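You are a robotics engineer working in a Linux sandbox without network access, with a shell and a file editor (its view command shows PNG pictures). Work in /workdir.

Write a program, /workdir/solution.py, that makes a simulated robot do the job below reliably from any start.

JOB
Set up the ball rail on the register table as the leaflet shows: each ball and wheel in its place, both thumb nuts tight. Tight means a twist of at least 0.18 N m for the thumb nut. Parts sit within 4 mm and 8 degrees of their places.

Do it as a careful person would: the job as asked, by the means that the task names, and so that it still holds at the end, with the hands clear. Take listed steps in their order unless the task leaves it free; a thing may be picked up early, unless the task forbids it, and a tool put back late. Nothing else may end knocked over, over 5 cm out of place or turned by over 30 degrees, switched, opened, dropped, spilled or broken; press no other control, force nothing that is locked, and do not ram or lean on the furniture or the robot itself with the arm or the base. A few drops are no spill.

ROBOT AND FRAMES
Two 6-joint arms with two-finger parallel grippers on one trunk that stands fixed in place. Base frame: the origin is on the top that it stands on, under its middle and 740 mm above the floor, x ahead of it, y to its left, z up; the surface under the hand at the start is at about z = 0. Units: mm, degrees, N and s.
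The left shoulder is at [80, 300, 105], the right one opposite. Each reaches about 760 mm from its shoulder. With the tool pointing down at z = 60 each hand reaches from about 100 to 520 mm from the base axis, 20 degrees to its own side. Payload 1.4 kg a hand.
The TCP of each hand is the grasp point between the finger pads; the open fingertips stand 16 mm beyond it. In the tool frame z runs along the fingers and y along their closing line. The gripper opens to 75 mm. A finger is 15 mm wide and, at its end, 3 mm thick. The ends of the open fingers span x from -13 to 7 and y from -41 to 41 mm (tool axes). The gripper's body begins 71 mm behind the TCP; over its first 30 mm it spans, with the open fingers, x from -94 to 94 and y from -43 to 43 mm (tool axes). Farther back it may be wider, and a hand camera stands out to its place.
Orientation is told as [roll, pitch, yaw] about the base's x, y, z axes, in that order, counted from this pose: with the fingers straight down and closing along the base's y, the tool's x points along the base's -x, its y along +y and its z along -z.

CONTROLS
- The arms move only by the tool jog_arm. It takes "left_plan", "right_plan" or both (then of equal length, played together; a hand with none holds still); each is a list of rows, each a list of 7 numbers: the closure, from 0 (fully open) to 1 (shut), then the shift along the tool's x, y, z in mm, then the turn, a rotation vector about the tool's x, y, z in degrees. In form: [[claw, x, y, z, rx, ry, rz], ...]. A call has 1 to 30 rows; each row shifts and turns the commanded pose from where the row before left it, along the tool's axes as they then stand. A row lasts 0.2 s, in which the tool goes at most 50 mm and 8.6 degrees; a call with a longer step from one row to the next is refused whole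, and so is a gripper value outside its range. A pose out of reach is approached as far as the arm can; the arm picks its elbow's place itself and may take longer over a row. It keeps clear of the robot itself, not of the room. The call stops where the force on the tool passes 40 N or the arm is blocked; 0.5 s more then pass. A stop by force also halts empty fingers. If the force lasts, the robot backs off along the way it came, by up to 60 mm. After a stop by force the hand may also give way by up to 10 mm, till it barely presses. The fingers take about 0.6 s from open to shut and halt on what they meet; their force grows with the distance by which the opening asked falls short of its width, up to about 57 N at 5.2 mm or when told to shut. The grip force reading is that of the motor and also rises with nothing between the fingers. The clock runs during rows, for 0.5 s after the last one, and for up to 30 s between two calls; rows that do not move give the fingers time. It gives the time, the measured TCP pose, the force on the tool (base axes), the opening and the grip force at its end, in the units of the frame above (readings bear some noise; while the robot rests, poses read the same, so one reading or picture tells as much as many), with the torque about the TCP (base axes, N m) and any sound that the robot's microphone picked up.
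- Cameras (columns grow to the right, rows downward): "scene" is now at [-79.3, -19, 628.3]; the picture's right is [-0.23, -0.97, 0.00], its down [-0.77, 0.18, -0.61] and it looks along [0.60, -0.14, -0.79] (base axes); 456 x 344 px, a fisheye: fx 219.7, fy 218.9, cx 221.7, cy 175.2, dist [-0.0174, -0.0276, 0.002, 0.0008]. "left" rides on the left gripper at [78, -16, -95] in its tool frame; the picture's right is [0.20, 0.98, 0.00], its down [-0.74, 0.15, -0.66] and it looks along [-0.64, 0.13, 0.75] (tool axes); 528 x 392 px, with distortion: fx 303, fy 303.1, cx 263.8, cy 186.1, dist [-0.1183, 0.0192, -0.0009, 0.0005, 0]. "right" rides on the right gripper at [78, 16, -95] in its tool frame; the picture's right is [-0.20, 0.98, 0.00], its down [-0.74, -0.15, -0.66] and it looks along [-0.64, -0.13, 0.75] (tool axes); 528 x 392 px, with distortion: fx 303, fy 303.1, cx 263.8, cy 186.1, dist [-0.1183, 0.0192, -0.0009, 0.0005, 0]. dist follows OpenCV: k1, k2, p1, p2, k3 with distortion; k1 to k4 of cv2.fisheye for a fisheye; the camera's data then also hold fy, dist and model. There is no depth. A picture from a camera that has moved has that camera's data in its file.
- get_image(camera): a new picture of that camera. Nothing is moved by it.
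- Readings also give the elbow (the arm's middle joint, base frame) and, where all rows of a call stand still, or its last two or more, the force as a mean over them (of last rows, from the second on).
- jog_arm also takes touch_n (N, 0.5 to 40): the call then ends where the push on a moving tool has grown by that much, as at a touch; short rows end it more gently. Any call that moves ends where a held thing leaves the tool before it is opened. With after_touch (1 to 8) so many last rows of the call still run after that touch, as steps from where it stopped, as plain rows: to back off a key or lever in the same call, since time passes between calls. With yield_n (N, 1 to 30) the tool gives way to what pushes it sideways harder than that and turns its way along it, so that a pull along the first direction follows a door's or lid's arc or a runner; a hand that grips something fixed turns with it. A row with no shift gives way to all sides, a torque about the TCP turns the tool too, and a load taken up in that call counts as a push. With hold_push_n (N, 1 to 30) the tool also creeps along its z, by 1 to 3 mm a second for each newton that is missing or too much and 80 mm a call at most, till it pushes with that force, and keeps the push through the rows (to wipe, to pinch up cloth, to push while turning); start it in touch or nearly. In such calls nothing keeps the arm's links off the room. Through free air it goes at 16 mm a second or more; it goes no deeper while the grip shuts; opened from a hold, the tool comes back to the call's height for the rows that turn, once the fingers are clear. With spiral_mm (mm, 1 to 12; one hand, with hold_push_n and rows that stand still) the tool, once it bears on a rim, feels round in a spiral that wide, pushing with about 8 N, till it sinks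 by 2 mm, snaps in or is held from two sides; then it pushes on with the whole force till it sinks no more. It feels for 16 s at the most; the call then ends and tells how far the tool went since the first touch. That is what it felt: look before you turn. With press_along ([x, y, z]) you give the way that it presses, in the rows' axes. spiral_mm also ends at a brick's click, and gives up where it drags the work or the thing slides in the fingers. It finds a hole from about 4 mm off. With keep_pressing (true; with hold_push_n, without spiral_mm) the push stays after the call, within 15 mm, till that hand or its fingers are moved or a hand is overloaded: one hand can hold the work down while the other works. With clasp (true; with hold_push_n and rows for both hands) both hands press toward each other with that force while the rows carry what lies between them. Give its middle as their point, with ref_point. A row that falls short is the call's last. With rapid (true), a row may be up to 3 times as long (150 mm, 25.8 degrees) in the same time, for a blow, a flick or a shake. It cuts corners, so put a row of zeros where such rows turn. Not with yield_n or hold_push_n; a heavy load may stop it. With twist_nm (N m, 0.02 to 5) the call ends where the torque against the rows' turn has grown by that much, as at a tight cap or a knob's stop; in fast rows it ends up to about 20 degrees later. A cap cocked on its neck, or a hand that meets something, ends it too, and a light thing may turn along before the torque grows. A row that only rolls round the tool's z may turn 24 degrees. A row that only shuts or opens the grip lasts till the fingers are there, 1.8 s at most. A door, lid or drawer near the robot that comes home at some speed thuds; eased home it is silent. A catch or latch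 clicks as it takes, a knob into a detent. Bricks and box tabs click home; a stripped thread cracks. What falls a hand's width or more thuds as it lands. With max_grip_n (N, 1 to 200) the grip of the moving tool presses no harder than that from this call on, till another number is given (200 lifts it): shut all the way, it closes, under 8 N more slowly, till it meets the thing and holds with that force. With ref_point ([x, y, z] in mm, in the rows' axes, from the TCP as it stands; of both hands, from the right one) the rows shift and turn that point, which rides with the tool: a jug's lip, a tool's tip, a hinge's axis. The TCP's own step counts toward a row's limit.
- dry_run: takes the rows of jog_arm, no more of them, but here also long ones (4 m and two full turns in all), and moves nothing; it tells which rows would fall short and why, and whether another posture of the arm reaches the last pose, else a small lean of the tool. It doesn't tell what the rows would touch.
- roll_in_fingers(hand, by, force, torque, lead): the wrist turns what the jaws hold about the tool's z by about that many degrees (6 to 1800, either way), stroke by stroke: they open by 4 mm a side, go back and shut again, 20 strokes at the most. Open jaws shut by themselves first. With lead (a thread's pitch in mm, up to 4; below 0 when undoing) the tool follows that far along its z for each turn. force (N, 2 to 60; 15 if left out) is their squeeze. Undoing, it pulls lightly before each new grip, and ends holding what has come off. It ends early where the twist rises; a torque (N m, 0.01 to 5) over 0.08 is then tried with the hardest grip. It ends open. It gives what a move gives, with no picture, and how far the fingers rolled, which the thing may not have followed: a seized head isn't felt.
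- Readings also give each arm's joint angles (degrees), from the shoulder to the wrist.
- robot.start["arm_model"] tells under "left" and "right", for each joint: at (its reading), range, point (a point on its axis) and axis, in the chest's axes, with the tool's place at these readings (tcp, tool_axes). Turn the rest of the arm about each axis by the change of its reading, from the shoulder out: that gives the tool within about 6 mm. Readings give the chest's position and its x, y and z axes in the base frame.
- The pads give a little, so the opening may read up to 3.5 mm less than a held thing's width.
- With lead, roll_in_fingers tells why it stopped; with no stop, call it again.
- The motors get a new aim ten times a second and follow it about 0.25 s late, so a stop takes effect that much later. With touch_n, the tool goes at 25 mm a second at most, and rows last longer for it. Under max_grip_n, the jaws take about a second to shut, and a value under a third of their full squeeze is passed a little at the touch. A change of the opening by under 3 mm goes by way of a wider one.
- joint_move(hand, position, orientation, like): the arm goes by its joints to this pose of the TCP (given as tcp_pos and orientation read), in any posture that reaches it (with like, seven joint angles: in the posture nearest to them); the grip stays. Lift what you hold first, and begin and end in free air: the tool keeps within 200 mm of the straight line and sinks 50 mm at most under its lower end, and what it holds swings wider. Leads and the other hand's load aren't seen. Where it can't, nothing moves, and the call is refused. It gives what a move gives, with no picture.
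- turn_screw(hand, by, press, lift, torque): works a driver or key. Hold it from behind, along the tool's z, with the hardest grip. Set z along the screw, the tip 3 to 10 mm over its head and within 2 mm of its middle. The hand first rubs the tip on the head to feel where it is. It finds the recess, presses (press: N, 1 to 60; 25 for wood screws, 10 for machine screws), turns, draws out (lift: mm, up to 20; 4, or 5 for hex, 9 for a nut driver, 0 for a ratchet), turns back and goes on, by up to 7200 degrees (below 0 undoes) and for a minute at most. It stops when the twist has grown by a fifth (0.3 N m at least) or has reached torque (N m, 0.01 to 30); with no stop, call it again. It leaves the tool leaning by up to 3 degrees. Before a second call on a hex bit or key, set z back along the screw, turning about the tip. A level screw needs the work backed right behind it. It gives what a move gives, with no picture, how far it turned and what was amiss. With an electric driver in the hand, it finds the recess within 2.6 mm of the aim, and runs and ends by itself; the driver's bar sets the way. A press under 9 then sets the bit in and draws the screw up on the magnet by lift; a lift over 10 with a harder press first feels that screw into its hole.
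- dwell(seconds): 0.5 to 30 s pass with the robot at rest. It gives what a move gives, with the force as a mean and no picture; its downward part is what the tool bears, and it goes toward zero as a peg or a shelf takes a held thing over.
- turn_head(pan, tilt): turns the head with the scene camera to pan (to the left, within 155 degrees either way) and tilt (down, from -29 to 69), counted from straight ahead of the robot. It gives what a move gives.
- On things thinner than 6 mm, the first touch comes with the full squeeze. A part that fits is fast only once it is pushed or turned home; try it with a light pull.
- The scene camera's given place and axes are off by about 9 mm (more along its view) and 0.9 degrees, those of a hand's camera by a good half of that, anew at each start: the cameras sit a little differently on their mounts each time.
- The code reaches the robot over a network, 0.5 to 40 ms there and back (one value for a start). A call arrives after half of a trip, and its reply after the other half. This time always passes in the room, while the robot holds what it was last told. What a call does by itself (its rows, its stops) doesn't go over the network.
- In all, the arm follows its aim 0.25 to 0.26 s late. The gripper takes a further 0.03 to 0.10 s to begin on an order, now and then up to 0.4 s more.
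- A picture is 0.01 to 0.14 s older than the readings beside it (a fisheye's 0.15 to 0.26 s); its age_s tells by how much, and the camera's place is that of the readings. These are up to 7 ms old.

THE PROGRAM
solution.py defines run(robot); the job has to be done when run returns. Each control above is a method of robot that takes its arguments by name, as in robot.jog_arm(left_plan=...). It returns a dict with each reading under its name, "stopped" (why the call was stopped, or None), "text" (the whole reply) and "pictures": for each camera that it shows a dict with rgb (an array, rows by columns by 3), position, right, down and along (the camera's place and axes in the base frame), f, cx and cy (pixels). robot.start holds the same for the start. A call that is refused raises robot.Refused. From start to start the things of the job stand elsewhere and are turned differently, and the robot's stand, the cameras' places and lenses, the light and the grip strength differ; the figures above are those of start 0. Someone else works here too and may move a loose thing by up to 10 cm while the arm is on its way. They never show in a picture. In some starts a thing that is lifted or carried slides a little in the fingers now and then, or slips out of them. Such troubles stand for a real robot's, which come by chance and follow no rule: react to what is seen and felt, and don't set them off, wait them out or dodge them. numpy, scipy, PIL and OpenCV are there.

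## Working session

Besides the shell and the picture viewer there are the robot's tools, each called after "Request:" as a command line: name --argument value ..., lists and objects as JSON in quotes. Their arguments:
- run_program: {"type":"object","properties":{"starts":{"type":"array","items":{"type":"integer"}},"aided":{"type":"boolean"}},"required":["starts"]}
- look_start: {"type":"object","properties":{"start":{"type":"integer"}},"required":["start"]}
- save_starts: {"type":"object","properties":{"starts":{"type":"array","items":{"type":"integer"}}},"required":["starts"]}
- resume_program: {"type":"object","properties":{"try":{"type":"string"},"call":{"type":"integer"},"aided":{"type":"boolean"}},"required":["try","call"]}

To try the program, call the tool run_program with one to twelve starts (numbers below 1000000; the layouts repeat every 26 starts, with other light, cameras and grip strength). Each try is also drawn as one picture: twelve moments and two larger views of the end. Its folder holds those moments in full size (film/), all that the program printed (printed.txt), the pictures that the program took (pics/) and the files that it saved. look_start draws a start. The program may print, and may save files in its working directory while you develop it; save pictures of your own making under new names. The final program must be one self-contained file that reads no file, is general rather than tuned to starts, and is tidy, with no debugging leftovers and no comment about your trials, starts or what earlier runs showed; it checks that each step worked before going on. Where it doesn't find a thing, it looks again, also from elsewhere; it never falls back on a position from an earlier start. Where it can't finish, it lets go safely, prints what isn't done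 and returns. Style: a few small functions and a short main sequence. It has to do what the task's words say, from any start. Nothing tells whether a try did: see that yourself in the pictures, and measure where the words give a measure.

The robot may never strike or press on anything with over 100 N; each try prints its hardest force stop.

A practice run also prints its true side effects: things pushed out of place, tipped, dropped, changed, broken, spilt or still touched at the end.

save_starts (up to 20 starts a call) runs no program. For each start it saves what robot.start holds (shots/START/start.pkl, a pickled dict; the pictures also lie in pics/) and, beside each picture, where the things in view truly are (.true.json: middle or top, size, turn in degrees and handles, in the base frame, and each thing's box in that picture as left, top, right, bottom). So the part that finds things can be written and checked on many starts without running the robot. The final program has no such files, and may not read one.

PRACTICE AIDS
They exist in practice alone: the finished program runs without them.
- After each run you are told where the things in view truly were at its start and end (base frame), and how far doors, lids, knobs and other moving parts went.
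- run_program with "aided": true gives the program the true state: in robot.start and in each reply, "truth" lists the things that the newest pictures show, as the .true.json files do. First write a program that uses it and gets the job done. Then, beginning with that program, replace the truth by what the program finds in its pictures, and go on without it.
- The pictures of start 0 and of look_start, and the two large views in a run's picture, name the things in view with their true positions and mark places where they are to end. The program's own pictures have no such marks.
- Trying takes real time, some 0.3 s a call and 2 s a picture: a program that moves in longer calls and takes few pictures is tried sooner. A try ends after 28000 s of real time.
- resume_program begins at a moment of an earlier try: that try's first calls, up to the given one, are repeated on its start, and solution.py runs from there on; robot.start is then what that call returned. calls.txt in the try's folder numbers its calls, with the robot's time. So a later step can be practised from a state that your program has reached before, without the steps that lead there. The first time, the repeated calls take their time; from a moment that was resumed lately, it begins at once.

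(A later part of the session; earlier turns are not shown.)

```bash
cd /workdir && cat src/e_steps.py src/f_main.py
```

```text
# ---------------------------------------------------------------- finding things

def on_table(cell, points, rim=0):
    x, y, _ = np.moveaxis(apply(inv(cell.table), points), -1, 0)
    return (abs(x + 5) < 52 + rim) & (abs(y) < 207 + rim)


def candidates(cell, pic, kind, count, near=None):
    """The likeliest places of such a thing in the picture, other than in its seat; of like ones, the left first."""
    found = []
    for score, T in spots(pic, kind, np.arange(-90, 90, 3) if kind in BARS else [heading(cell.table[:, 1])], cell.table):
        x, y, _ = apply(inv(cell.table), T[:3, 3])
        score = min(score, 0.7) + np.clip(y, 0, 250) / 2500
        score -= 0.3 * on_table(cell, T[:3, 3]) + max(0, cell.arm_for(T).polar(T)[0] - 400) / 300
        if -320 < x < 340 and abs(y) < 470 and not any(apart(T, seat) < 16 for seat in cell.filled):
            found.append((score - (0 if near is None else apart(T, near) / 500), T))
    return [T for _, T in sorted(found, key=lambda spot: -spot[0])[:count]]


def grounded(cell, pic, kind, T):
    """T, slid along the line of sight to the height of what the thing lies on."""
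    height = kind.rest
    if kind in BALLS:
        uv = pic.project(circle(T[:3, 3] - 7 * Z, 15)[0])
        u, v = np.round(uv[pic.shows(uv)]).astype(int).T
        height = kind.rest if pic.shade("wood")[v, u].sum() > 0.3 * len(u) else 11
    if on_table(cell, T[:3, 3]):
        height = TABLE_TOP + (11 if kind in BALLS else kind.rest)
    sight = T[:3, 3] - pic.pose[:3, 3]
    return frame(sight * (height - T[2, 3]) / sight[2]) @ T


def convincing(pic, kind, found, share):
    """Whether the fit is that good and lies on the thing's colour."""
    return found.share > share and (kind in BARS + BALLS or coloured(pic, kind, found.pose) > 0.4)


def examine(arm, kind, guess):
    """Look at a place; gives the picture and the pose of such a thing in it, if there is one."""
    pic = arm.look_at(guess)
    for T in candidates(arm.cell, pic, kind, 3, guess):
        found = measure(pic, kind, grounded(arm.cell, pic, kind, T), 30 if kind in BARS else 12)
        if convincing(pic, kind, found, kind.sure):
            return pic, found.pose
    return pic, None


def track(cell, kind, guess, liked):
    """Follow a guess till such a thing shows right before a hand: that arm, its picture and the thing's pose."""
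    for _ in range(3):
        arm = cell.arm_for(guess, liked)
        pic, T = examine(arm, kind, guess)
        if T is None:
            break
        if apart(T, guess) < 45 and cell.arm_for(T, arm) is arm:
            return arm, pic, T
        guess = T
    return None


def glimpses(cell):
    """Pictures of the bench from ever other places, each with how many of its candidates are worth a look."""
    yield cell.view, 1
    cell.make_way(None)
    yield cell.overview(), 3
    for bearing in (-20, 20, 55, 85):
        for arm in cell.arms:
            for radius in (200, 340) if bearing < 80 else (200,):
                yield arm.look_at(frame(arm.linkage.base + turn(-arm.sign * bearing * Z) @ (radius * X))), 1
    cell.make_way(None)
    yield cell.overview(), 5


def find(cell, kind, liked=None):
    """The arm that has found a thing of this kind, its picture, and the thing's pose."""
    for view, count in glimpses(cell):
        for guess in candidates(cell, view, kind, count):
            found = track(cell, kind, guess, liked)
            view.hide(apply(guess, kind.box), 1)
            if found:
                return found
    raise Trouble(f"no {kind.name} is to be seen")


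def holes(kind):
    return [STUD_SPAN * X, -STUD_SPAN * X] if kind in BARS else [0 * X]


def in_place(pic, kind, seat):
    """Whether the picture shows such a thing in the seat."""
    found = measure(pic, kind, seat, 8, (0.5, 0.5, 4, 1, 1, 0.1) if kind is NUT else None)
    miss = np.linalg.norm(apply(found.pose, holes(kind)) - apply(seat, holes(kind)), axis=1).max()
    return convincing(pic, kind, found, 0.4) and miss < (7 if kind in BARS + BALLS else 3.5)


# ---------------------------------------------------------------- picking up and setting down

def heights(cell, pic):
    """How high things may stand on each cell of the bench's grid; large ones behind the table rise like the leaflet."""
    ground = np.dstack([np.ones(BENCH.shape[:2]), np.zeros(BENCH.shape[:2])])
    for view in (cell.view, pic):
        layers, shown = from_above(view, np.dstack([view.shade("bench"), view.shade("wood")]), 15)
        ground[shown] = layers[shown]
    x = apply(inv(cell.table), BENCH)[..., 0]
    taken = cv2.morphologyEx(np.uint8(ground.sum(-1) < 0.4), cv2.MORPH_OPEN, np.ones((4, 4)))
    large = cv2.morphologyEx(cv2.morphologyEx(taken, cv2.MORPH_CLOSE, np.ones((7, 7))) * (x > 110), cv2.MORPH_OPEN, np.ones((41, 41)))
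    height = np.where(taken, 16 + 1.5 * CELL * cv2.distanceTransform(taken, cv2.DIST_L2, 3), 8 * ground[..., 1])
    height = np.maximum(height, 2.2 * CELL * np.cumsum(cv2.dilate(large, np.ones((15, 11))), 0))
    height = np.where(on_table(cell, BENCH, 8), np.where(abs(x) < 20, 40, np.where(x > 35, 18, 12)), height)
    return cv2.dilate(np.float32(height), np.ones((3, 3)))


def crowding(height, tool, *widths):
    """How deep the hand at this pose would reach into things, opened to these widths."""
    points = np.vstack([(part[:, None] + np.linspace(0, 1, 8)[:, None, None, None] * (part - part[:, None])).reshape(-1, 3)
                        for width in widths for part in hand_parts(width)] + [CAMERA])
    points = apply(tool, points)
    i, j = np.clip(np.round((points - BENCH[0, 0])[:, :2] / CELL).astype(int), 0, np.array(height.shape) - 1).T
    return np.max(height[i, j] + 4 - points[:, 2], initial=0)


def grip_pose(kind, T, R):
    return frame(apply(T, kind.hold[0] * Z), R) @ frame(-kind.hold[1] * Z)


def grips(arm, kind, T):
    """The tool's axes with which the thing can be gripped, each with how little it is liked."""
    radius, bearing = arm.polar(T)
    leans, rolls = (-20, -30) if radius < 125 else (0, 10, 20, 30, -15, -30), range(-90, 91, 15)
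    if kind in BARS + WHEELS:
        return [(abs(lean), T[:3, :3] @ pointing(0, lean)) for lean in leans]
    if kind is NUT:
        return [(abs(lean) + abs(roll) / 30, pointing(bearing + roll, lean)) for roll in rolls for lean in leans]
    return [(abs(lean) / 2 + abs(roll) / 30, pointing(bearing, lean) @ turn(roll * Z)) for roll in rolls for lean in leans]


def choose_grip(arm, pic, kind, T, goals):
    """The tool's pose for the best grip that the arm reaches, and with which it brings the thing to the goals."""
    pic.hide(apply(T, kind.box), 5)
    arm.cell.view.hide(apply(T, kind.box), 2)
    height = heights(arm.cell, pic)
    tools = [(dislike, grip_pose(kind, T, R)) for dislike, R in grips(arm, kind, T)]
    if kind in BARS + WHEELS:
        height[height < 60] = -10
    for _, tool in sorted(tools, key=lambda grip: grip[0] + 5 * crowding(height, grip[1], kind.width, kind.width + 14)):
        hover, later = tool @ frame(-35 * Z), [goal @ inv(T) @ tool for goal in goals]
        if arm.reaches(tool, hover, raised(tool, 52 if kind in BARS else 24), *later) and arm.clears_body(hover, tool):
            return tool
    raise Trouble(f"the {arm.side} hand cannot grip the {kind.name}")


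def draw_out(arm):
    """Draw a bar whose end lies at the arm's foot away from it, as it cannot be lifted there."""
    x, y, _ = (apply(arm.read @ arm.in_hand, arm.load.box) - arm.linkage.base).T
    if np.any((x < 45) & (abs(y) < 115)):
        way = frame((60 - x.min()) * X)
        arm.origin = way @ arm.origin
        arm.go(raised(arm.pose, 7), way @ raised(arm.pose, 7), pace=5)


def pick(arm, pic, kind, T, goals=(), beyond=0):
    """Pick up the thing at T, as seen in that picture; a bar may be gripped beyond its middle."""
    if abs(arm.roll(T @ frame(R=DOWN))) > 90:
        T = T @ frame(R=turn(180 * Z))
    tool = choose_grip(arm, pic, kind, T @ frame(beyond * X), goals)
    if kind not in BARS + WHEELS:
        T = frame(T[:3, 3], turn((heading(tool[:, 1]) - 90) * Z))
    arm.claw = 1 - kind.width / 75
    arm.travel(tool @ frame(-35 * Z))
    arm.open(kind.width + 14)
    found = measure(arm.look(), kind, T, 10)
    if found.share < 0.4 or apart(found.pose, T) > 10:
        raise Trouble(f"the {kind.name} has been moved")
    tool = found.pose @ inv(T) @ tool
    arm.move(tool @ frame(-20 * Z), 2, pace=14)
    arm.move(tool, 1.5, pace=10)
    arm.confirm(tool)
    arm.grip(kind)
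    arm.load, arm.origin, arm.in_hand = kind, found.pose, inv(arm.pose) @ found.pose
    arm.in_hand[1, 3] = 0
    if kind in BARS:
        draw_out(arm)
    arm.rise(24)


def fetch(cell, kind):
    """Find such a thing and pick it up; gives the arm that holds it."""
    arm, pic, T = find(cell, kind)
    pick(arm, pic, kind, T)
    return arm


def beside_table(arm, T):
    """Where a bar stands that is being turned beside the table, on its way from or to T."""
    x, share = (15, 0.65) if on_table(arm.cell, T[:3, 3], 20) else (45, 1)
    return frame(apply(arm.cell.table, (x, arm.sign * 355, BAR_PASS)), turn(share * heading(T[:, 0]) * Z))


def carry(arm, goal):
    """Bring the load above the goal. A bar is turned beside the table, where there is room for it."""
    cell, here = arm.cell, arm.pose @ arm.in_hand
    if arm.load not in BARS:
        return arm.travel(arm.leaning(arm.aloft(arm.holding(goal))))
    start, end = (frame([*T[:2, 3], BAR_PASS if on_table(cell, T[:3, 3], 20) else 52], turn(heading(T[:, 0]) * Z)) for T in (here, goal))
    arm.move(arm.holding(start), 5, pace=20)
    if apart(start, end) > 30:
        for T in (beside_table(arm, start), beside_table(arm, end), end):
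            arm.look()
            arm.go(arm.holding(T))


def let_go(arm):
    """Open the fingers a little and draw them back."""
    arm.open(min(75, arm.width + 11))
    arm.move(arm.leaning(arm.pose @ frame(-35 * Z)), 6, pace=25)


def lack(arm, seat):
    """How high the load is above its seat."""
    return apply(inv(seat) @ arm.pose @ arm.in_hand, holes(arm.load))[:, 2].max()


def set_down(arm, T):
    carry(arm, T)
    arm.look()
    arm.move(arm.holding(raised(T, 15)), 2, pace=14)
    if (arm.pose @ arm.in_hand)[2, 3] < T[2, 3] + 21:
        arm.go(arm.holding(raised(T, -2)), pace=5)
    let_go(arm)


def pass_on(holder, spot, arm):
    """Set the load down at the spot and find it there for that arm; gives the picture and its pose."""
    kind = holder.load
    set_down(holder, spot)
    found = track(arm.cell, kind, spot, arm)
    if not found or found[0] is not arm:
        raise Trouble(f"the {kind.name} is not where it was set down")
    return found[1:]


def wiggle(arm):
    """Circle a little and come back to the middle."""
    sizes = np.r_[np.linspace(1, 3, 15), 1.5, 0]
    arm.jog([shifted(arm.read, size * np.array([np.cos(k), np.sin(k), 0, 0, 0, np.sin(0.6 * k) / 3])) for k, size in enumerate(sizes)])


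def pass_rim(arm, seat, rim):
    """Lower the load past an edge that it meets rim above its seat; where it catches, try a little to the side."""
    def caught():
        if arm.load in BARS and lack(arm, seat) < rim - 2.5:
            arm.look()
        return lack(arm, seat) > rim - 2.5

    play, k = 2 if arm.load in WHEELS else 1.2, np.arange(40)[:, None]
    shifts = 0.45 * play * np.sqrt(k) * turn(137.5 * k * Z)[:, :, 0]
    while len(shifts):
        over = frame(shifts[0]) @ raised(seat, rim + 4)
        arm.move(arm.holding(over), 2, pace=12)
        arm.look(at_load=arm.load not in WHEELS)
        arm.settle(arm.holding(over), 1.0, 4)
        arm.confirm(arm.holding(over))
        arm.go(arm.holding(raised(over, -min(14, rim + 7))), pace=4)
        landed = arm.pose @ arm.in_hand
        if lack(arm, seat) > rim - 2.5:
            wiggle(arm)
        if not caught():
            return
        shifts = [shift for shift in shifts if min(apart(frame(shift) @ seat, T) for T in (over, landed)) > play]
        arm.go(raised(arm.pose, 12), pace=6)
    raise Trouble(f"the {arm.load.name} does not go into its place")


def lower(arm, seat, *rims):
    """Lower the load into its seat and let go of it."""
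    for rim in rims:
        pass_rim(arm, seat, rim)
    for _ in range(2):
        arm.go(raised(arm.pose, -lack(arm, seat) - 2), pace=5)
        if lack(arm, seat) < 7:
            return let_go(arm)
    raise Trouble(f"the {arm.load.name} does not go all the way down")


def aim_round(arm, seat):
    """Choose the most upright lean, along the rail, at which the tool brings a ball or a wheel to the seat."""
    for lean in range(0, 41, 5):
        arm.in_hand[:3, :3] = (seat[:3, :3] @ pointing(0, lean)).T @ seat[:3, :3]
        if arm.reaches(arm.holding(seat), arm.holding(raised(seat, 34 if arm.load in WHEELS else 20))):
            return
    raise Trouble(f"the {arm.side} hand cannot bring the {arm.load.name} to its place")


def free_spot(cell, pic):
    """A place on the bench in front of the table with room around it, which both hands reach."""
    height = heights(cell, pic)
    places = [cell.table @ frame((x, y, 0)) for x in (-105, -130) for y in (10, -10, 30, -35, 55)]
    return min(places, key=lambda T: np.sum(height[np.linalg.norm(BENCH - T[:3, 3], axis=-1) < 42] > 10))


def facing(arm, T):
    """T, turned so that the hand that holds a nut reaches it, looking outward if it can."""
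    for roll in (0, 45, -45, 90, -90):
        seat = frame(T[:3, 3], turn((arm.polar(T)[1] + roll) * Z))
        if arm.reaches(arm.holding(seat), arm.holding(raised(seat, 40))):
            return seat
    raise Trouble(f"the {arm.side} hand cannot bring the thumb nut to {np.round(T[:3, 3])}")


# ---------------------------------------------------------------- the steps

def find_table(cell):
    """Find the table from the head, and tie both hands' readings to it."""
    for pan, tilt in ((0, 62), (-25, 52), (25, 52)):
        cell.call("turn_head", pan=pan, tilt=tilt)
        if found := spots(cell.overview(), TABLE, np.arange(60, 121, 2)):
            break
    else:
        raise Trouble("the register table is not to be seen")
    cell.table = found[0][1] @ frame((0, -5, 0), turn(-90 * Z))
    cell.anchor = placed(cell.table, TABLE.outline)
    views = [((-45, 150, 115), 0), ((-35, 70, 90), 45), ((0, 0, 85), 90), ((-10, 160, 95), 80)]
    for arm in cell.arms:
        arm.calibrate([cell.table @ frame((x, arm.sign * y, z), pointing(-arm.sign * yaw)) for (x, y, z), yaw in views])
        arm.park()
    cell.overview()


def inward(arm, seat):
    """The seat, turned end for end if need be, so that the hand that reaches it looks toward the other arm."""
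    return seat @ frame(R=turn((90 + arm.sign * 90) * Z))


def put_bar(cell, kind, seats):
    """A bar whose middle is too near the arm's foot to be gripped is first moved outward."""
    arm, pic, T = find(cell, kind)
    radius = arm.polar(arm.as_read(grip_pose(kind, T, pointing(0))))[0]
    if radius < 183:
        pick(arm, pic, kind, T, beyond=203 - radius)
        pic, T = pass_on(arm, frame(20 * X) @ arm.origin, arm)
    seat = inward(arm, seats[0])
    pick(arm, pic, kind, T, [raised(seat, BAR_PASS + 5 - seat[2, 3])])
    carry(arm, seat)
    lower(arm, seat, STUD_TOP - seat[2, 3])
    return arm, seat


def put_ball(cell, kind, seats):
    arm = fetch(cell, kind)
    seat = raised(inward(arm, min(seats, key=lambda seat: arm.polar(seat)[0])), 10)
    aim_round(arm, seat)
    arm.travel(frame(cell.table[:3, :3] @ (-45, 0, 18)) @ arm.holding(seat), arm.holding(raised(seat, 18)))
    arm.look()
    arm.move(arm.holding(raised(seat, 10)), 2, pace=10)
    arm.move(arm.holding(seat), 2.5, pace=8)
    arm.confirm(arm.holding(seat))
    let_go(arm)
    return arm, seat


def put_nut(cell, kind, seats):
    arm = cell.arm_for(seats[0])
    holder, pic, T = find(cell, kind, arm)
    pick(holder, pic, kind, T)
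    if holder is not arm:
        pic, T = pass_on(holder, facing(holder, free_spot(cell, pic)), arm)
        pick(arm, pic, kind, T)
    seat = facing(arm, seats[0])
    carry(arm, seat)
    lower(arm, seat, STUD_TOP - THREAD_TOP)
    return arm, seat


def put_wheel(cell, kind, seats):
    arm = fetch(cell, kind)
    seat = inward(arm, seats[0])
    aim_round(arm, seat)
    carry(arm, seat)
    arm.look()
    lower(arm, seat, 28.5, 9.5)
    return arm, seat


def place(cell, put, kind, seats):
    """Put a thing of this kind into each of the seats, and see that it sits there."""
    def empty():
        return [seat for seat in seats if not any(np.allclose(seat, other) for other in cell.filled)]

    def check(arm, spot):
        pic = arm.look_at(spot)
        cell.filled += [seat for seat in empty() if in_place(pic, kind, seat)]

    for seat in empty() if cell.troubled else ():
        check(cell.arm_for(seat), seat)
    while count := len(empty()):
        check(*put(cell, kind, empty()))
        if len(empty()) == count:
            raise Trouble(f"the {kind.name} is not in its place")


def lay_bar(cell, kind, height):
    seat = cell.seat(0, height)
    place(cell, put_bar, kind, [seat])
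    cell.filled.pop()
    parts = [placed(cell.table, table_outline(False)), placed(cell.seat(0, RAIL_SEAT), rail_outline(kind is KEEPER))]
    cell.anchor = np.concatenate(parts + ([placed(seat, KEEPER.outline)] if kind is KEEPER else []))


def drop_balls(cell, kind, pockets):
    place(cell, put_ball, kind, [cell.seat((4 - pocket) * POCKET_PITCH, TABLE_TOP + 11) for pocket in pockets])


def start_nut(cell, side):
    place(cell, put_nut, NUT, [cell.seat(side * STUD_SPAN, THREAD_TOP)])
    cell.top = THREAD_TOP + 26


def set_wheel(cell, kind, side):
    place(cell, put_wheel, kind, [cell.seat(side * FORK_SPAN, TABLE_TOP + 22)])


def around_nut(arm, seat, rolls):
    """The tool's poses, as they read, with the fingers around the nut on that seat."""
    bearing = arm.polar(seat)[1]
    return [arm.as_read(grip_pose(NUT, raised(seat, 2), pointing(bearing + roll))) for roll in rolls]


def cinch(arm, friction):
    """Turn on in small steps; tells whether the twist has reached 0.38 N m beyond the wrist's friction."""
    while arm.roll(arm.pose) > -115:
        arm.jog([arm.read @ frame(R=turn(4 * Z))])
        if arm.reading("moment")[2] > friction + 0.38:
            return True
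    return False


def tighten_nut(cell, side):
    """Screw the nut down stroke by stroke till it is tight."""
    seat = cell.seat(side * STUD_SPAN, NUT_SEAT)
    arm = cell.arm_for(seat)
    start = grip_pose(NUT, raised(seat, 3), pointing(arm.polar(seat)[1] + 112))
    cell.make_way(arm)
    arm.travel(raised(start, 25))
    arm.look()
    arm.open(46)
    arm.move(start, 1.5, pace=10)
    frictions = [0.08]
    for _ in range(18):
        arm.grip(NUT)
        if not arm.jog(around_nut(arm, seat, np.linspace(104, -88, 25)), twist_nm=0.17):
            frictions.append(arm.reading("moment")[2])
        elif cinch(arm, max(0.05, np.median(frictions))):
            let_go(arm)
            if not in_place(arm.look_at(seat), NUT, seat):
                raise Trouble("the thumb nut has stuck above the keeper bar")
            return
        arm.open(46)
        roll = arm.roll(arm.pose)
        arm.jog(around_nut(arm, seat, np.linspace(roll, 112, int((112 - roll) / 20) + 2)), rapid=True)
        arm.settle(start, 2)
    raise Trouble("the thumb nut does not get tight")


# ---------------------------------------------------------------- the job

STEPS = [("find the register table", find_table),
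         ("ball rail on the studs", lay_bar, RAIL, RAIL_SEAT),
         ("steel balls in pockets 1 and 2", drop_balls, STEEL_BALL, (1, 2)),
         ("glass balls in pockets 3 and 4", drop_balls, GLASS_BALL, (3, 4)),
         ("plastic balls in pockets 5 to 7", drop_balls, PLASTIC_BALL, (5, 6, 7)),
         ("keeper bar on the studs", lay_bar, KEEPER, KEEPER_SEAT),
         ("left thumb nut on its stud", start_nut, 1),
         ("left thumb nut tight", tighten_nut, 1),
         ("right thumb nut on its stud", start_nut, -1),
         ("right thumb nut tight", tighten_nut, -1),
         ("rubber wheel in the left fork", set_wheel, RUBBER_WHEEL, 1),
         ("brush wheel in the right fork", set_wheel, BRUSH_WHEEL, -1)]


def clear_hands(cell):
    """Put back what the hands still hold, and park them."""
    for arm in sorted(cell.arms, key=lambda arm: -arm.miss(arm.home)):
        if arm.load and arm.width > arm.load.width - 5:
            arm.rise(np.clip(arm.aloft(arm.pose)[2, 3] - arm.pose[2, 3], 0, 25))
            set_down(arm, arm.origin)
        elif arm.width < 70:
            let_go(arm)
        arm.open()
        arm.park()


def attempt(cell, step, *arguments):
    """Do a step, starting it afresh with free hands if it goes wrong; tells whether it got done."""
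    cell.troubled = False
    for _ in range(6):
        try:
            if cell.troubled:
                clear_hands(cell)
                cell.overview()
            step(cell, *arguments)
            return True
        except (Trouble, cell.robot.Refused) as trouble:
            print("Trouble:", trouble)
            cell.troubled = True
    return False


def run(robot):
    cell = Cell(robot)
    to_do = list(STEPS)
    while to_do and attempt(cell, *to_do[0][1:]):
        to_do.pop(0)
    attempt(cell, clear_hands)
    print("Not done: " + "; ".join(step[0] for step in to_do) if to_do else "The ball rail is set up.")
```

```bash
cd /workdir && cat src/a_vision.py src/b_things.py src/c_kin.py
```

```text
"""Sets up the ball rail on the register table. Lengths are in mm, angles in degrees, forces in N."""
from collections import namedtuple
from dataclasses import dataclass

import cv2
import numpy as np
from scipy.linalg import block_diag
from scipy.spatial.transform import Rotation

X, Y, Z = np.eye(3)


# ---------------------------------------------------------------- frames

def unit(v):
    return v / (np.linalg.norm(v, axis=-1, keepdims=True) + 1e-12)


def turn(rotvec):
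    return Rotation.from_rotvec(rotvec, degrees=True).as_matrix()


def rotvec(R):
    return Rotation.from_matrix(R).as_rotvec(degrees=True)


def frame(p=(0, 0, 0), R=np.eye(3)):
    T = np.eye(4)
    T[:3, :3], T[:3, 3] = R, p
    return T


def inv(T):
    return frame(-T[:3, :3].T @ T[:3, 3], T[:3, :3].T)


def apply(T, points):
    return np.asarray(points, float) @ T[:3, :3].T + T[:3, 3]


def nudge(d):
    """The frame of a small step: a shift in mm, then a rotation vector in degrees."""
    return frame(d[:3], turn(d[3:]))


def step_of(T):
    return np.r_[T[:3, 3], rotvec(T[:3, :3])]


# ---------------------------------------------------------------- pictures

# Colours as log(red / green), log(blue / green) and log(green) less those of the bench, with their spreads.
TONES = {"bench": ((0, 0, -0.1), (0.06, 0.07, 0.5)), "cream": ((0.16, 0.1, 0.45), (0.07, 0.08, 0.25)),
         "olive": ((0.18, -0.09, -0.1), (0.06, 0.07, 0.3)), "wood": ((0.39, -0.18, -0.3), (0.1, 0.12, 0.4)),
         "blue": ((-0.11, 0.46, -0.6), (0.13, 0.15, 0.5)), "yellow": ((0.24, -1.2, 0.4), (0.13, 0.45, 0.5)),
         "orange": ((0.62, -0.6, -0.15), (0.14, 0.22, 0.4)), "red": ((1.1, 0.07, -0.9), (0.35, 0.15, 0.5)),
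         "green": ((-0.55, -0.27, 0), (0.22, 0.13, 0.5)), "steel": ((0.12, 0.17, 0.05), (0.08, 0.07, 0.35)),
         "black": ((0.13, 0.21, -0.9), (0.09, 0.1, 0.35))}


class Picture:
    """A camera picture with its lens and the camera's pose."""

    def __init__(self, data):
        self.rgb = cv2.GaussianBlur(data["rgb"].astype(np.float32), (0, 0), 0.6)
        self.f = np.array([data["f"], data["fy"]])
        self.c = np.array([data["cx"], data["cy"]])
        self.dist, self.fisheye = np.array(data["dist"], float), data["model"] == "fisheye"
        axes = np.array([data["right"], data["down"], data["along"]]).T
        self.pose = frame(data["position"], Rotation.from_matrix(axes).as_matrix())
        self.hidden = np.zeros(self.rgb.shape[:2], np.uint8)
        self.shades = None

    def pixels(self, q):
        """Pixels of points given in the camera's frame."""
        d = self.dist
        if self.fisheye:
            r = np.hypot(q[..., 0], q[..., 1]) + 1e-9
            t = np.arctan2(r, q[..., 2])
            xy = q[..., :2] * (t * np.polyval([*d[::-1], 1], t * t) / r)[..., None]
        else:
            a, b = np.moveaxis(q[..., :2] / np.maximum(q[..., 2:], 1e-3), -1, 0)
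            r2 = np.minimum(a * a + b * b, 2.5)
            k = 1 + d[0] * r2 + d[1] * r2 ** 2 + d[4] * r2 ** 3
            xy = np.stack([a * k + 2 * d[2] * a * b + d[3] * (r2 + 2 * a * a),
                           b * k + d[2] * (r2 + 2 * b * b) + 2 * d[3] * a * b], -1)
        return np.clip(xy * self.f + self.c, -9999, 9999)

    def project(self, points):
        return self.pixels(apply(inv(self.pose), points))

    def sample(self, uv):
        uv = uv.astype(np.float32)
        return cv2.remap(self.rgb, uv[..., 0], uv[..., 1], cv2.INTER_LINEAR, borderMode=cv2.BORDER_REPLICATE)

    def shows(self, uv, rim=4):
        h, w = self.hidden.shape
        u, v = np.moveaxis(np.round(uv).astype(int), -1, 0)
        inside = (u >= rim) & (u < w - rim) & (v >= rim) & (v < h - rim)
        return inside & (self.hidden[np.clip(v, 0, h - 1), np.clip(u, 0, w - 1)] == 0)

    def shade(self, names):
        """How surely each pixel has one of these colours (0 to 1); colours are told relative to the bench's."""
        if self.shades is None:
            tone = np.log(self.rgb + 6) @ np.array([[1, 0, 0], [-1, -1, 1], [0, 1, 0]], np.float32)
            red, blue, light = np.moveaxis(tone, -1, 0)
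            bench = (red < -0.02) & (blue < -0.04) & (light > 3.6) & (red + blue < -0.25) & (abs(red - blue) < 0.33)
            tone -= np.median(tone[bench], 0) if bench.sum() > 500 else np.float32([-0.12, -0.22, 4.7])
            odds = {key: 1 / (1 + np.sum(((tone - np.float32(mean)) / np.float32(spread)) ** 2, -1)) ** 3
                    for key, (mean, spread) in TONES.items()}
            total = sum(odds.values()) + 1e-4
            self.shades = {key: value / total for key, value in odds.items()}
        return sum(self.shades[name] for name in names.split())

    def hide(self, points, rim=3):
        """Leave out of all fits what the convex hull of these points covers."""
        points = np.asarray(points, float)
        q = apply(inv(self.pose), points[:, None, None] + np.linspace(0, 1, 9)[:, None] * (points - points[:, None])[:, :, None])
        q = q.reshape(-1, 3)
        q = q[q[:, 2] > 10]
        if len(q) > 2:
            hull = cv2.convexHull(np.round(self.pixels(q)).astype(np.int32))
            cv2.fillConvexPoly(self.hidden, hull, 1)
            cv2.polylines(self.hidden, [hull], True, 1, 2 * rim)


# ---------------------------------------------------------------- outlines
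# An outline is an array with one row for each sample of an edge: its point, its direction, the way
# to its inner side, the normals of the two faces that meet in it, the colour that grows toward the
# inner side, and (radius of its rounding, length it stands for, weight).

def edge(points, tangent, inward, colour, faces=None, radius=0.0, weight=1.0):
    points = np.asarray(points, float)
    spacing = np.linalg.norm(points[1] - points[0])
    one, two = faces if faces is not None else (0 * Z, 0 * Z)
    parts = points, tangent, inward, one, two, colour, (radius, spacing, weight)
    return np.stack([np.broadcast_to(np.asarray(a, float), points.shape) for a in parts], 1)


def line(a, b, inward, colour, spacing=2.5, **kw):
    a, b = np.array(a, float), np.array(b, float)
    n = max(2, int(np.linalg.norm(b - a) / spacing))
    return edge(a + (b - a) * ((np.arange(n) + 0.5) / n)[:, None], unit(b - a), inward, colour, **kw)


def circle(centre, r, axis=Z, n=24):
    """Points of a circle, its directions there and the ways out from its centre."""
    u = unit(np.cross(axis, X if abs(axis[0]) < 0.7 else Y))
    angle = np.arange(n)[:, None] * 2 * np.pi / n
    out = np.cos(angle) * u + np.sin(angle) * np.cross(axis, u)
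    return np.asarray(centre, float) + r * out, np.cross(axis, out), out


def disc(centre, r, colour, axis=Z, n=24, **kw):
    points, tangent, out = circle(centre, r, axis, n)
    return edge(points, tangent, -out, colour, **kw)


def polygon(corners, colour, **kw):
    """A flat patch; its corners run anticlockwise as seen from above."""
    corners = np.array(corners, float)
    return np.concatenate([line(a, b, np.cross(Z, unit(b - a)), colour, **kw)
                           for a, b in zip(corners, np.roll(corners, -1, 0))])


def block(low, high, colour, **kw):
    """The contour of a box: those of its edges show that part a seen face from an unseen one."""
    box, parts = np.array([low, high], float), []
    for k in range(3):
        i, j = (k + 1) % 3, (k + 2) % 3
        for a, b in ((0, 0), (0, 1), (1, 0), (1, 1)):
            ends = box.copy()
            ends[:, i], ends[:, j] = box[a, i], box[b, j]
            one, two = np.eye(3)[i] * (2 * a - 1), np.eye(3)[j] * (2 * b - 1)
            parts.append(line(*ends, -one - two, colour, faces=(one, two), **kw))
    return np.concatenate(parts)


def drum(a, b, r, colour, n=32, **kw):
    """The contour of a cylinder from a to b."""
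    a, b = np.array(a, float), np.array(b, float)
    axis, parts = unit(b - a), []
    for centre, cap in ((a, -axis), (b, axis)):
        points, tangent, out = circle(centre, r, axis, n)
        parts.append(edge(points, tangent, -out - cap, colour, faces=(out, cap), **kw))
    return np.concatenate(parts + [rod(a, b, r, colour, **kw)])


def rod(a, b, r, colour, **kw):
    """The two straight sides of a cylinder; an edge with no inner side has it on its left."""
    return np.concatenate([line(p, q, 0 * Z, colour, 2.0, radius=r, **kw) for p, q in ((a, b), (b, a))])


def placed(T, outline):
    out = outline.copy()
    out[:, :5] = outline[:, :5] @ T[:3, :3].T
    out[:, 0] += T[:3, 3]
    return out


EDGE_NOISE = 0.7
Fit = namedtuple("Fit", "pose share information")


def seen_edges(pic, outline, T):
    """The samples that show with the thing at T: points, pixels, inward normals, colours, weights."""
    to_cam = inv(pic.pose) @ T
    p, tangent, inward, one, two, colour, extra = np.moveaxis(outline, 1, 0)
    sight = unit(inv(to_cam)[:3, 3] - p)
    side = unit(np.cross(tangent, sight))
    side *= np.where(np.sum(side * inward, 1) < 0, -1, 1)[:, None]
    p = p - extra[:, :1] * side
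    q = apply(to_cam, p)
    uv = pic.pixels(q)
    along = pic.pixels(apply(to_cam, p + 0.1 * tangent)) - uv
    normal = unit(along[:, ::-1] * [1, -1])
    normal *= np.sign(np.sum(normal * (pic.pixels(apply(to_cam, p + 0.1 * side)) - uv), 1))[:, None]
    weight = extra[:, 2] * np.minimum(1, np.linalg.norm(along, axis=1) * extra[:, 1] * 10 / 2.5)
    keep = (np.sum(one * sight, 1) * np.sum(two * sight, 1) <= 0) & (q[:, 2] > 30) & pic.shows(uv)
    return p[keep], uv[keep], normal[keep], colour[keep], weight[keep]


def find_edges(pic, uv, normal, colour, reach):
    """How far along each normal the picture's edge lies (pixels), and how clear it is (0 to 1)."""
    s = np.arange(-reach - 1.0, reach + 1.1, 0.5)
    spots = uv[:, None] + s[:, None] * normal[:, None]
    aside = (normal[:, ::-1] * [1, -1])[:, None]
    profile = np.einsum("nsc,nc->ns", sum(pic.sample(spots + k * aside) for k in (-1, 0, 1)) / 3, colour)
    slope = profile[:, 2:] - profile[:, :-2]
    s, mid = s[2:-2], slope[:, 1:-1]
    peak = (mid >= slope[:, :-2]) & (mid > slope[:, 2:]) & (mid > 0) & pic.shows(spots[:, 2:-2], 1)
    k = np.argmax(peak * np.sqrt(np.abs(mid)) * np.exp(-0.5 * (s / reach) ** 2), 1)
    rows = np.arange(len(uv))
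    before, top, after = (slope[rows, k + i] for i in range(3))
    offset = s[k] + 0.25 * np.clip((after - before) / (2 * top - before - after + 1e-6), -1, 1)
    return offset, peak[rows, k] * top ** 2 / (top ** 2 + 3.0 ** 2)


def refine(pic, outline, T, expected, hold):
    """Fit the outline's pose to the picture's edges, starting at T; hold ties it to the expected pose."""
    for reach in (7, 4, 2.5, 2):
        p, uv, normal, colour, weight = seen_edges(pic, outline, T)
        if len(p) < 8:
            return Fit(expected, 0.0, 0 * hold)
        offset, clear = find_edges(pic, uv, normal, colour, reach)
        goal = np.sum(uv * normal, 1) + offset

        def misfit(pose):
            return np.sum(pic.project(apply(pose, p)) * normal, 1) - goal

        miss = -offset
        J = np.stack([(misfit(T @ nudge(d)) - miss) / 0.01 for d in 0.01 * np.eye(6)], 1)
        for scale in (reach / 2, reach / 3, reach / 4, reach / 5):
            w = weight * clear / (1 + (miss / scale) ** 2) ** 2 / EDGE_NOISE ** 2
            T = T @ nudge(-np.linalg.solve(J.T * w @ J + hold, J.T @ (w * miss) + hold @ step_of(inv(expected) @ T)))
            miss = misfit(T)
    return Fit(T, np.sum(weight * clear / (1 + (miss / 0.8) ** 4)) / np.sum(weight), J.T * w @ J)


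def search(pic, outline, T, pixels, degrees):
    """Poses near T, as from a turned camera, at which the outline best lies on the picture's edges."""
    p, uv, normal, colour, weight = seen_edges(pic, outline, T)
    if len(p) < 8:
        return []
    pick = np.linspace(0, len(p) - 1, min(len(p), 250)).astype(int)
    uv, normal, colour, weight = uv[pick], normal[pick], colour[pick], weight[pick]
    soft = cv2.GaussianBlur(pic.rgb, (0, 0), 1.3)
    slopes = np.concatenate([cv2.Sobel(soft, -1, 1, 0), cv2.Sobel(soft, -1, 0, 1)], 2) / 8 * (pic.hidden == 0)[..., None]
    pad = int(pixels) + 60
    slopes = np.pad(slopes, ((pad, pad), (pad, pad), (0, 0)))
    n, found = int(pixels) // 2 * 2, []
    for roll in np.arange(-degrees, degrees + 0.1, 1.5):
        spin = turn([0, 0, roll])[:2, :2]
        score = 0
        for (u, v), (a, b), c, w in zip(np.round((uv - pic.c) @ spin.T + pic.c + pad).astype(int), normal @ spin.T, colour, weight):
            patch = slopes[v - n:v + n + 1:2, u - n:u + n + 1:2] @ np.array([[*(a * c), *(b * c)], [*(b * c), *(-a * c)]], np.float32).T
            score = score + w * np.clip((patch[..., 0] - np.abs(patch[..., 1])) / 3, 0, 1)
        score = score.astype(np.float32)
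        for v, u in np.argwhere(score == cv2.dilate(score, np.ones((7, 7)))):
            found.append((score[v, u], np.degrees((n - 2 * v) / pic.f[1]), np.degrees((2 * u - n) / pic.f[0]), roll))
    return [pic.pose @ frame(R=turn(angles)) @ inv(pic.pose) @ T for _, *angles in sorted(found, reverse=True)[:5]]


def fit(pic, outline, T, spread, pixels=0, degrees=0):
    """The best pose of an outline expected at T, sought that many pixels and degrees around it.

    spread: how far the pose may differ from T in its own axes (mm, degrees), or its covariance.
    """
    hold = np.linalg.inv(spread if np.ndim(spread) == 2 else np.diag(np.square(spread)))
    starts = [T] + (search(pic, outline, T, pixels, degrees) if pixels else [])
    return max((refine(pic, outline, start, T, hold) for start in starts), key=lambda found: found.share)


# ---------------------------------------------------------------- the things
# The table's frame lies on the bench midway between the studs, with y against the red arrow. The
# rail and the keeper have their length along x and their underside at z = 0; a nut stands on z = 0.
# A ball and a wheel have their frame in their middle, the wheel its axle along y.

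DARK, PALE = np.array([-1, -1, -1]) / 3, np.array([1.5, -1.2, 0])
RED, BLUE, YELLOW = np.array([1, -0.7, -0.3]), np.array([0, -1, 1]), np.array([0.5, 0.5, -1])
ORANGE, STEEL = np.array([1, -0.5, -0.5]), np.array([-1, -1, 2])

TABLE_TOP, STUD_TOP, STUD_SPAN = 12, 50, 115
POCKET_PITCH, FORK_SPAN, BAR_PASS = 28, 165, 80
RAIL_SEAT, KEEPER_SEAT, NUT_SEAT, THREAD_TOP = 15, 32, 38, 44


def corners(low, high):
    return np.array([(x, y, z) for x in (low[0], high[0]) for y in (low[1], high[1]) for z in (low[2], high[2])], float)


def table_outline(bare):
    z = TABLE_TOP
    arrow = [(0, 100.2), (11.9, 131.5), (4.1, 131.5), (4.1, 169.9), (-4.1, 169.9), (-4.1, 131.5), (-11.9, 131.5)]
    parts = [polygon([(x - 40.95, y, z) for x, y in arrow], RED, spacing=1.5)]
    for s in (1, -1):
        parts += [disc((x, s * 198, z + 0.6), 3.9, DARK, n=14) for x in (-47.9, 27.8)]
        parts += [line((x, s * (0 if bare else 182), z), (x, s * 200, z), -np.sign(x) * X, DARK) for x in (-13.93, 13.93)]
        if bare:
            parts.append(rod((0, s * STUD_SPAN, z + 8), (0, s * STUD_SPAN, STUD_TOP - 4), 3, STEEL, weight=0.2))
< truncated lines 321-322 >
        inward = np.cross(Z, unit(b - a))
        top = guide if inward[0] < -0.5 else Z
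        parts.append(line(a + 9.3 * Z, b + 9.3 * Z, inward - Z, PALE, 4, radius=2.7, faces=(top, -inward), weight=0.5))
    parts.append(line((45.8, -195, 17.3), (45.8, 195, 17.3), -X - Z, PALE, 4, faces=(Z, guide), weight=0.3))
    return np.concatenate(parts)


def rail_outline(covered=False):
    body = block((-135, -16.9, 0), (135, 16.9, 11.8), BLUE)
    parts = [body[np.abs(body[:, 1, 0]) > 0.5]]
    for s in (1, -1):
        for t in (1, -1):
            for a, b in ((135.3, 160.2), (169.7, 178.4)):
                prong = block(*np.sort([(s * a, t * 8.6, 12), (s * b, t * 14.7, 26)], 0), BLUE, spacing=1.5, weight=0.7)
                parts.append(prong[prong[:, 0, 2] > 12])
        if not covered:
            parts += [disc((s * STUD_SPAN, 0, 17), 3.5, DARK, n=14), disc((s * STUD_SPAN, 0, 17), 10, -DARK, weight=0.3)]
    if not covered:
        parts += [disc((k * POCKET_PITCH, 0, 11.8), 11.9, 0.2 * DARK - BLUE, n=28) for k in range(-3, 4)]
    return np.concatenate(parts)


def keeper_outline():
    return np.concatenate([block((-128, -15, 0), (128, 15, 6), YELLOW)]
                          + [disc((k * POCKET_PITCH, 0, 6), 7.85, -YELLOW) for k in range(-3, 4)]
                          + [disc((s * STUD_SPAN, 0, 6), 3.5, -YELLOW, n=14) for s in (1, -1)])


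def nut_outline():
    knob = drum((0, 0, 13.4), (0, 0, 24.2), 13.6, DARK + np.array([0.5, -1, 0.5]))
    foot = drum((0, 0, 0), (0, 0, 3), 9.6, DARK)
    ring = [disc((0, 0, 26), 9.4, DARK, weight=0.5), disc((0, 0, 26), 8.2, -DARK, weight=0.5)]
    return np.concatenate([knob, foot[foot[:, 0, 2] < 0.1], *ring])


def wheel_outline(colour):
    wheel = drum((0, -6, 0), (0, 6, 0), 21.8, colour, n=48)
    return wheel[wheel[:, 0, 2] > -9]


def finger_outline(width):
    parts = []
    for s in (1, -1):
        tip, back, heel, knee, root, wing = (np.array([(5.3, 0, 16), (5.3, 2.8, 16), (-7.5, 0, 16), (5.3, 7.55, -11.05),
                                                       (5.3, 21.6, -45), (-38.7, 1.3, -20)]) + Y * width / 2) * [1, s, 1]
        parts += [line(back, knee, -s * Y, DARK, 1.5), line(knee, root, -s * Y, DARK, 1.5), line(tip, back, -Z, DARK, 0.6),
                  line(heel, wing, s * Y, DARK, 1.5), line(tip, heel, s * Y, DARK, 1.5)]
    return np.concatenate(parts)


CAMERA = corners((70, -25, -110), (98, 25, -80))


def hand_parts(width):
    """The corners of the convex parts of the hand, in the tool's frame."""
    end = [(5.3, 0, 16), (5.3, 2.8, 16), (-7.5, 0, 16), (5.3, 7.6, -11), (-39, 1.3, -20), (5.3, 0, -11)]
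    root = [(5.3, 7.6, -11), (5.3, 0, -11), (-39, 1.3, -20), (-60, 1.5, -45), (-60, 2, -70), (6, 29, -58), (6, 29, -75), (6, 3, -75)]
    base = corners((-90, 0, -71), (6, 6, -62))
    fingers = [(np.array(part) + Y * width / 2) * [1, s, 1] for part in (end, root, base) for s in (1, -1)]
    return fingers + [corners((-94, -43, -101), (8, 43, -66))]


@dataclass(eq=False)
class Kind:
    name: str
    tone: str
    outline: np.ndarray
    patch: tuple  # half the length and width that it covers as seen from above,
    level: float  # at this height
    rest: float = 0  # the height of its frame where it lies in wait
    box: np.ndarray = None
    spread: tuple = ()  # how far its pose may differ from the expected one where it lies,
    play: tuple = ()  # and in the fingers
    hold: tuple = ()  # the height of the point by which it is held, and how far beyond the TCP that is held
    width: float = 0
    squeeze: float = 200
    sure: float = 0.5  # the share of a fit above which nothing else is taken for it


def ball(name, tone, sure):
    return Kind(name, tone, None, (11, 11), 16, 16, corners((-9, -9, -9), (9, 9, 9)), (8, 8, 0.5), (3, 0.5, 2), (0, 11), 22, 25, sure)


def wheel(name, tone, edge, sure):
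    return Kind(name, tone, wheel_outline(edge), (20, 11), 31, 22, corners((-21, -10, -22), (21, 10, 22)),
                (8, 8, 1, 2, 0.1, 3), (3, 0.5, 3, 0.5, 0.1, 0.5), (0, 24), 12, 30, sure)


TABLE = Kind("register table", "cream olive steel", table_outline(True), (210, 55), 12)
RAIL = Kind("ball rail", "blue", rail_outline(), (179, 17), 12, 0, corners((-179, -17, 0), (179, 17, 26)),
            (15, 10, 2, 1, 1, 3), (4, 1, 3, 0.7, 4, 0.7), (6, 12.5), 34)
KEEPER = Kind("keeper bar", "yellow", keeper_outline(), (128, 15), 12, 6, corners((-128, -15, 0), (128, 15, 6)),
              (10, 10, 6, 1, 1, 3), (4, 1, 3, 0.7, 4, 0.7), (3, 13.5), 30)
NUT = Kind("thumb nut", "black steel", nut_outline(), (14, 14), 18, 0, corners((-13, -13, 0), (13, 13, 26)),
           (8, 8, 0.5, 0.5, 0.5, 0.1), (2, 0.5, 1.5, 0.5, 1.5, 0.1), (19, 8), 27.5)
RUBBER_WHEEL, BRUSH_WHEEL = wheel("rubber wheel", "black", DARK, 0.6), wheel("brush wheel", "orange", ORANGE, 0.45)
STEEL_BALL, GLASS_BALL = ball("steel ball", "steel", 0.52), ball("glass ball", "green", 0.7)
PLASTIC_BALL = ball("plastic ball", "red", 0.69)
BARS, WHEELS, BALLS = (RAIL, KEEPER), (RUBBER_WHEEL, BRUSH_WHEEL), (STEEL_BALL, GLASS_BALL, PLASTIC_BALL)


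def fit_ball(pic, kind, T, spread):
    """Fit a ball to the round patch of its colour within 10 mm of T."""
    sight = unit(T[:3, 3] - pic.pose[:3, 3])
    across = unit(np.cross(sight, pic.pose[:3, 1]))
    a, b = np.meshgrid(*[np.arange(-28, 28.1, 0.5)] * 2)
    grid, r = a[..., None] * across + b[..., None] * np.cross(sight, across), np.hypot(a, b)
    uv = pic.project(T[:3, 3] + grid).astype(np.float32)
    shown = np.float32(pic.shows(uv, 1))
    colour = shown * cv2.remap(pic.shade(kind.tone), uv[..., 0], uv[..., 1], cv2.INTER_LINEAR)
    disc, ring = np.float32(np.clip((11 - r) / 3, 0, 1)), np.float32((r > 11) & (r < 15))
    inside = cv2.filter2D(colour, -1, disc) / disc.sum()
    around = cv2.filter2D(colour, -1, ring) / (cv2.filter2D(shown, -1, ring) + 50)
    score = np.where(r < 10, inside - 1.3 * around, -1)
    best = np.argmax(score - 0.025 * (r / max(spread)) ** 2)
    shift, way = grid.reshape(-1, 3)[best] @ T[:3, :3], sight @ T[:3, :3]
    weighed = way / np.square(spread[:3])
    return Fit(T @ frame(shift - way * (shift @ weighed) / (way @ weighed)), score.flat[best], None)


def measure(pic, kind, T, pixels=0, spread=None):
    """Fit a thing expected at T to the picture; a bar is also tried one pocket to either side."""
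    spread = spread or kind.spread
    if kind in BALLS:
        return fit_ball(pic, kind, T, spread)
    found = fit(pic, kind.outline, T, spread, pixels, 3 if kind in BARS else 0)
    others = [fit(pic, kind.outline, found.pose @ frame(k * POCKET_PITCH * X), spread) for k in (1, -1) if kind in BARS]
    return max([found] + others, key=lambda one: one.share - (0 if one is found else 0.02))


def measure_held(pic, kind, T):
    """Fit a thing that was at T in the tool's frame; it may have slid and turned between the pads."""
    if kind in BALLS:
        return fit_ball(pic, kind, T, kind.play)
    pads = frame(kind.hold[1] * Z)
    tilts = (0,) if kind in WHEELS else range(-18, 19, 6)
    fits = [fit(pic, kind.outline, pads @ frame(R=turn(tilt * Y)) @ inv(pads) @ T, kind.play, 24, 3 * (kind in BARS)) for tilt in tilts]
    return fits[np.argmax([found.share - abs(tilt) / 150 for found, tilt in zip(fits, tilts)])]


def coloured(pic, kind, T):
    """The share of the thing's middle that has its colour in the picture."""
    spots = apply(T, np.mean(kind.box, 0) + np.stack(np.meshgrid(*[np.linspace(-4, 4, 5)] * 3), -1).reshape(-1, 3))
    uv = pic.project(spots + (14 * Z if kind in WHEELS else 6 * Z if kind is NUT else 0))
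    u, v = np.round(uv[pic.shows(uv)]).astype(int).T
    return pic.shade(kind.tone)[v, u].sum() / len(uv)


# ---------------------------------------------------------------- finding things by their colour

CELL = 2.0
BENCH = np.stack(np.meshgrid(np.arange(-60, 760, CELL), np.arange(-640, 640, CELL), [0.0], indexing="ij"), -1)[:, :, 0]


def from_above(pic, image, level):
    """An image laid out on the bench's grid at that height, and where the picture shows the grid."""
    q = apply(inv(pic.pose), BENCH + level * Z)
    uv = pic.pixels(q).astype(np.float32)
    shown = pic.shows(uv, 1) & (q[..., 2] > 30)
    return cv2.remap(image, uv[..., 0], uv[..., 1], cv2.INTER_LINEAR), shown


def stencils(kind, yaw):
    """Weights that add up to 1: those of the thing's patch, and those of a rim around it."""
    long, wide = kind.patch
    n = int((long + 16) / CELL)
    grid = np.stack(np.meshgrid(*[np.arange(-n, n + 1) * CELL] * 2, [0], indexing="ij"), -1)[:, :, 0]
    along, across, _ = np.moveaxis(grid @ turn(yaw * Z), -1, 0)
    outside = np.maximum(abs(along) - long, abs(across) - wide)
    if long < 50:
        outside = np.hypot(np.maximum(abs(along) - long + wide, 0), across) - wide
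    patch, rim = np.clip(-outside / 4, 0, 1), np.clip(np.minimum(outside / 6, (16 - outside) / 3), 0, 1)
    return np.float32(patch / patch.sum()), np.float32(rim / rim.sum())


def spots(pic, kind, yaws, table=None):
    """Where the picture shows a patch like the thing's on the bench or the table: (score, pose), the best first."""
    layers, shown = from_above(pic, np.dstack([pic.shade(kind.tone), pic.shade("bench wood")]), kind.level)
    colour, ground = np.moveaxis(layers, -1, 0)
    if kind in BARS:
        ground = 1 - colour
    elif table is not None:
        on_table = np.all(np.abs(apply(inv(table), BENCH)[..., :2] + [5, 0]) < TABLE.patch[::-1], -1)
        ground = np.where(on_table, 1 - colour, ground)
    colour, ground = np.float32(np.where(shown, colour, 0.35)), np.float32(np.where(shown, ground, 0.75))
    scores = np.array([cv2.filter2D(colour, -1, patch) + cv2.filter2D(ground, -1, rim) - 1
                       for patch, rim in (stencils(kind, yaw) for yaw in yaws)])
    best = scores.max(0)
    peaks = np.argwhere((best == cv2.dilate(best, np.ones((13, 13)))) & (best > 0.26))
    found = [(best[i, j], frame(BENCH[i, j] + kind.rest * Z, turn(yaws[scores[:, i, j].argmax()] * Z))) for i, j in peaks]
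    return sorted(found, key=lambda spot: -spot[0])


# ---------------------------------------------------------------- where the hands truly are

DOWN = np.diag([-1.0, 1.0, -1.0])
JOINTS = [0, 1, 3, 4, 5, 6]


def shifted(T, d):
    """T shifted by d[:3] and turned by d[3:] about its own origin, in the base's axes."""
    return frame(T[:3, 3] + d[:3], turn(d[3:]) @ T[:3, :3])


def offset(T, goal):
    """The shift and turn, in the base's axes, that lead from T to goal."""
    return np.r_[goal[:3, 3] - T[:3, 3], rotvec(goal[:3, :3] @ T[:3, :3].T)]


class Linkage:
    """An arm's joints, and what sightings of the table have taught about the errors of their readings.

    The error of the tool's pose is a Gaussian process: offsets and sag of the joints and misplaced
    mounts hold everywhere, and a small rest holds only near the posture in which it was seen.
    """
    LOCAL = np.diag(np.square([0.7, 0.7, 0.7, 0.15, 0.15, 0.2]))
    PLAY = np.diag(np.square([0.3, 0.3, 0.3, 0.1, 0.1, 0.2]))

    def __init__(self, model, chest):
        self.at, self.range = np.array(model["at"])[JOINTS], np.array(model["range"])[JOINTS]
        self.range[2, 0] = 44  # with a straighter elbow the arm cannot be steered finely
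        self.points, self.axes = np.array(model["point"])[JOINTS] + chest, unit(np.array(model["axis"])[JOINTS])
        self.tool = frame(np.add(model["tcp"], chest), Rotation.from_matrix(np.transpose(model["tool_axes"])).as_matrix())
        self.base = self.points[0] * [1, 1, 0]
        self.sightings = []

    def chain(self, q):
        """The tool's pose, and a point and the axis of each joint."""
        T, points, axes = np.eye(4), [], []
        for p, a, R in zip(self.points, self.axes, turn(self.axes * (q - self.at)[:, None])):
            points.append(apply(T, p))
            axes.append(T[:3, :3] @ a)
            T = T @ frame(p - R @ p, R)
        return T @ self.tool, np.array(points), np.array(axes)

    @staticmethod
    def swing(T, points, axes):
        """How the tool at T moves for one degree about each of these axes."""
        return np.hstack([np.radians(np.cross(axes, T[:3, 3] - points)), axes]).T

    def solve(self, goal):
        """The joint angles that read as this pose, and the room that they leave to their limits."""
        x, y, _ = goal[:3, 3] - self.base
        q = np.r_[np.degrees(np.arctan2(y, x)) * self.axes[0, 2], self.at[1:]]
        for _ in range(30):
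            T, points, axes = self.chain(q)
            d = np.linalg.lstsq(self.swing(T, points, axes), offset(T, goal), rcond=1e-3)[0]
            q = q + d * min(1, 25 / np.abs(d).max(initial=1))
            if np.abs(d).max() < 0.1:
                return q, min(np.min(q - self.range[:, 0]), np.min(self.range[:, 1] - q))
        return q, -90

    def causes(self, q):
        """The tool's error for each of its lasting causes, at their usual sizes."""
        T, points, axes = self.chain(q)
        joints = self.swing(T, points, axes)
        lever = np.sum(np.cross(apply(T, -130 * Z) - points, -Z) * axes, 1) / 300
        return np.hstack([2.0 * joints, lever * joints, np.eye(6, 3) * [15, 15, 8], 0.7 * self.swing(T, self.base, np.eye(3)),
                          block_diag(0.7 * T[:3, :3], 0.3 * T[:3, :3])])

    def error(self, q):
        """The tool's true pose less the one that is read at these joint angles, and its covariance."""
        angles = np.array([q] + [sighting[0] for sighting in self.sightings])
        causes = np.vstack([self.causes(q)] + [sighting[1] for sighting in self.sightings])
        near = np.exp(-0.5 * np.sum(((angles[:, None] - angles) / [20, 20, 20, 20, 20, 60]) ** 2, -1))
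        K = causes @ causes.T + np.kron(near, self.LOCAL) + np.kron(np.eye(len(angles)), self.PLAY)
        if not self.sightings:
            return np.zeros(6), K
        information = block_diag(*[sighting[2] for sighting in self.sightings])
        gain = np.linalg.solve(np.eye(len(information)) + K[6:, 6:] @ information, K[6:, :6]).T
        return gain @ np.concatenate([sighting[3] for sighting in self.sightings]), K[:6, :6] - gain @ information @ K[6:, :6]

    def sight(self, pic, q, read, mount, anchor, pixels):
        """Fit the anchor, an outline in the base frame, to a hand's picture and learn from it; gives its share."""
        error, spread = self.error(q)
        tool = shifted(read, error)
        pivot, pic.pose = frame(tool[:3, 3]), tool @ mount
        found = fit(pic, placed(inv(pivot), anchor), pivot, spread, pixels, pixels // 8)
        if found.share > (0.5 if pixels else 0.35):
            step = offset(tool, pivot @ inv(found.pose) @ tool)
            evidence = found.information @ (error + step) + np.linalg.solve(spread, step)
            self.sightings.append((q, self.causes(q), found.information, evidence))
            pic.pose = shifted(tool, step) @ mount
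        return found.share
```

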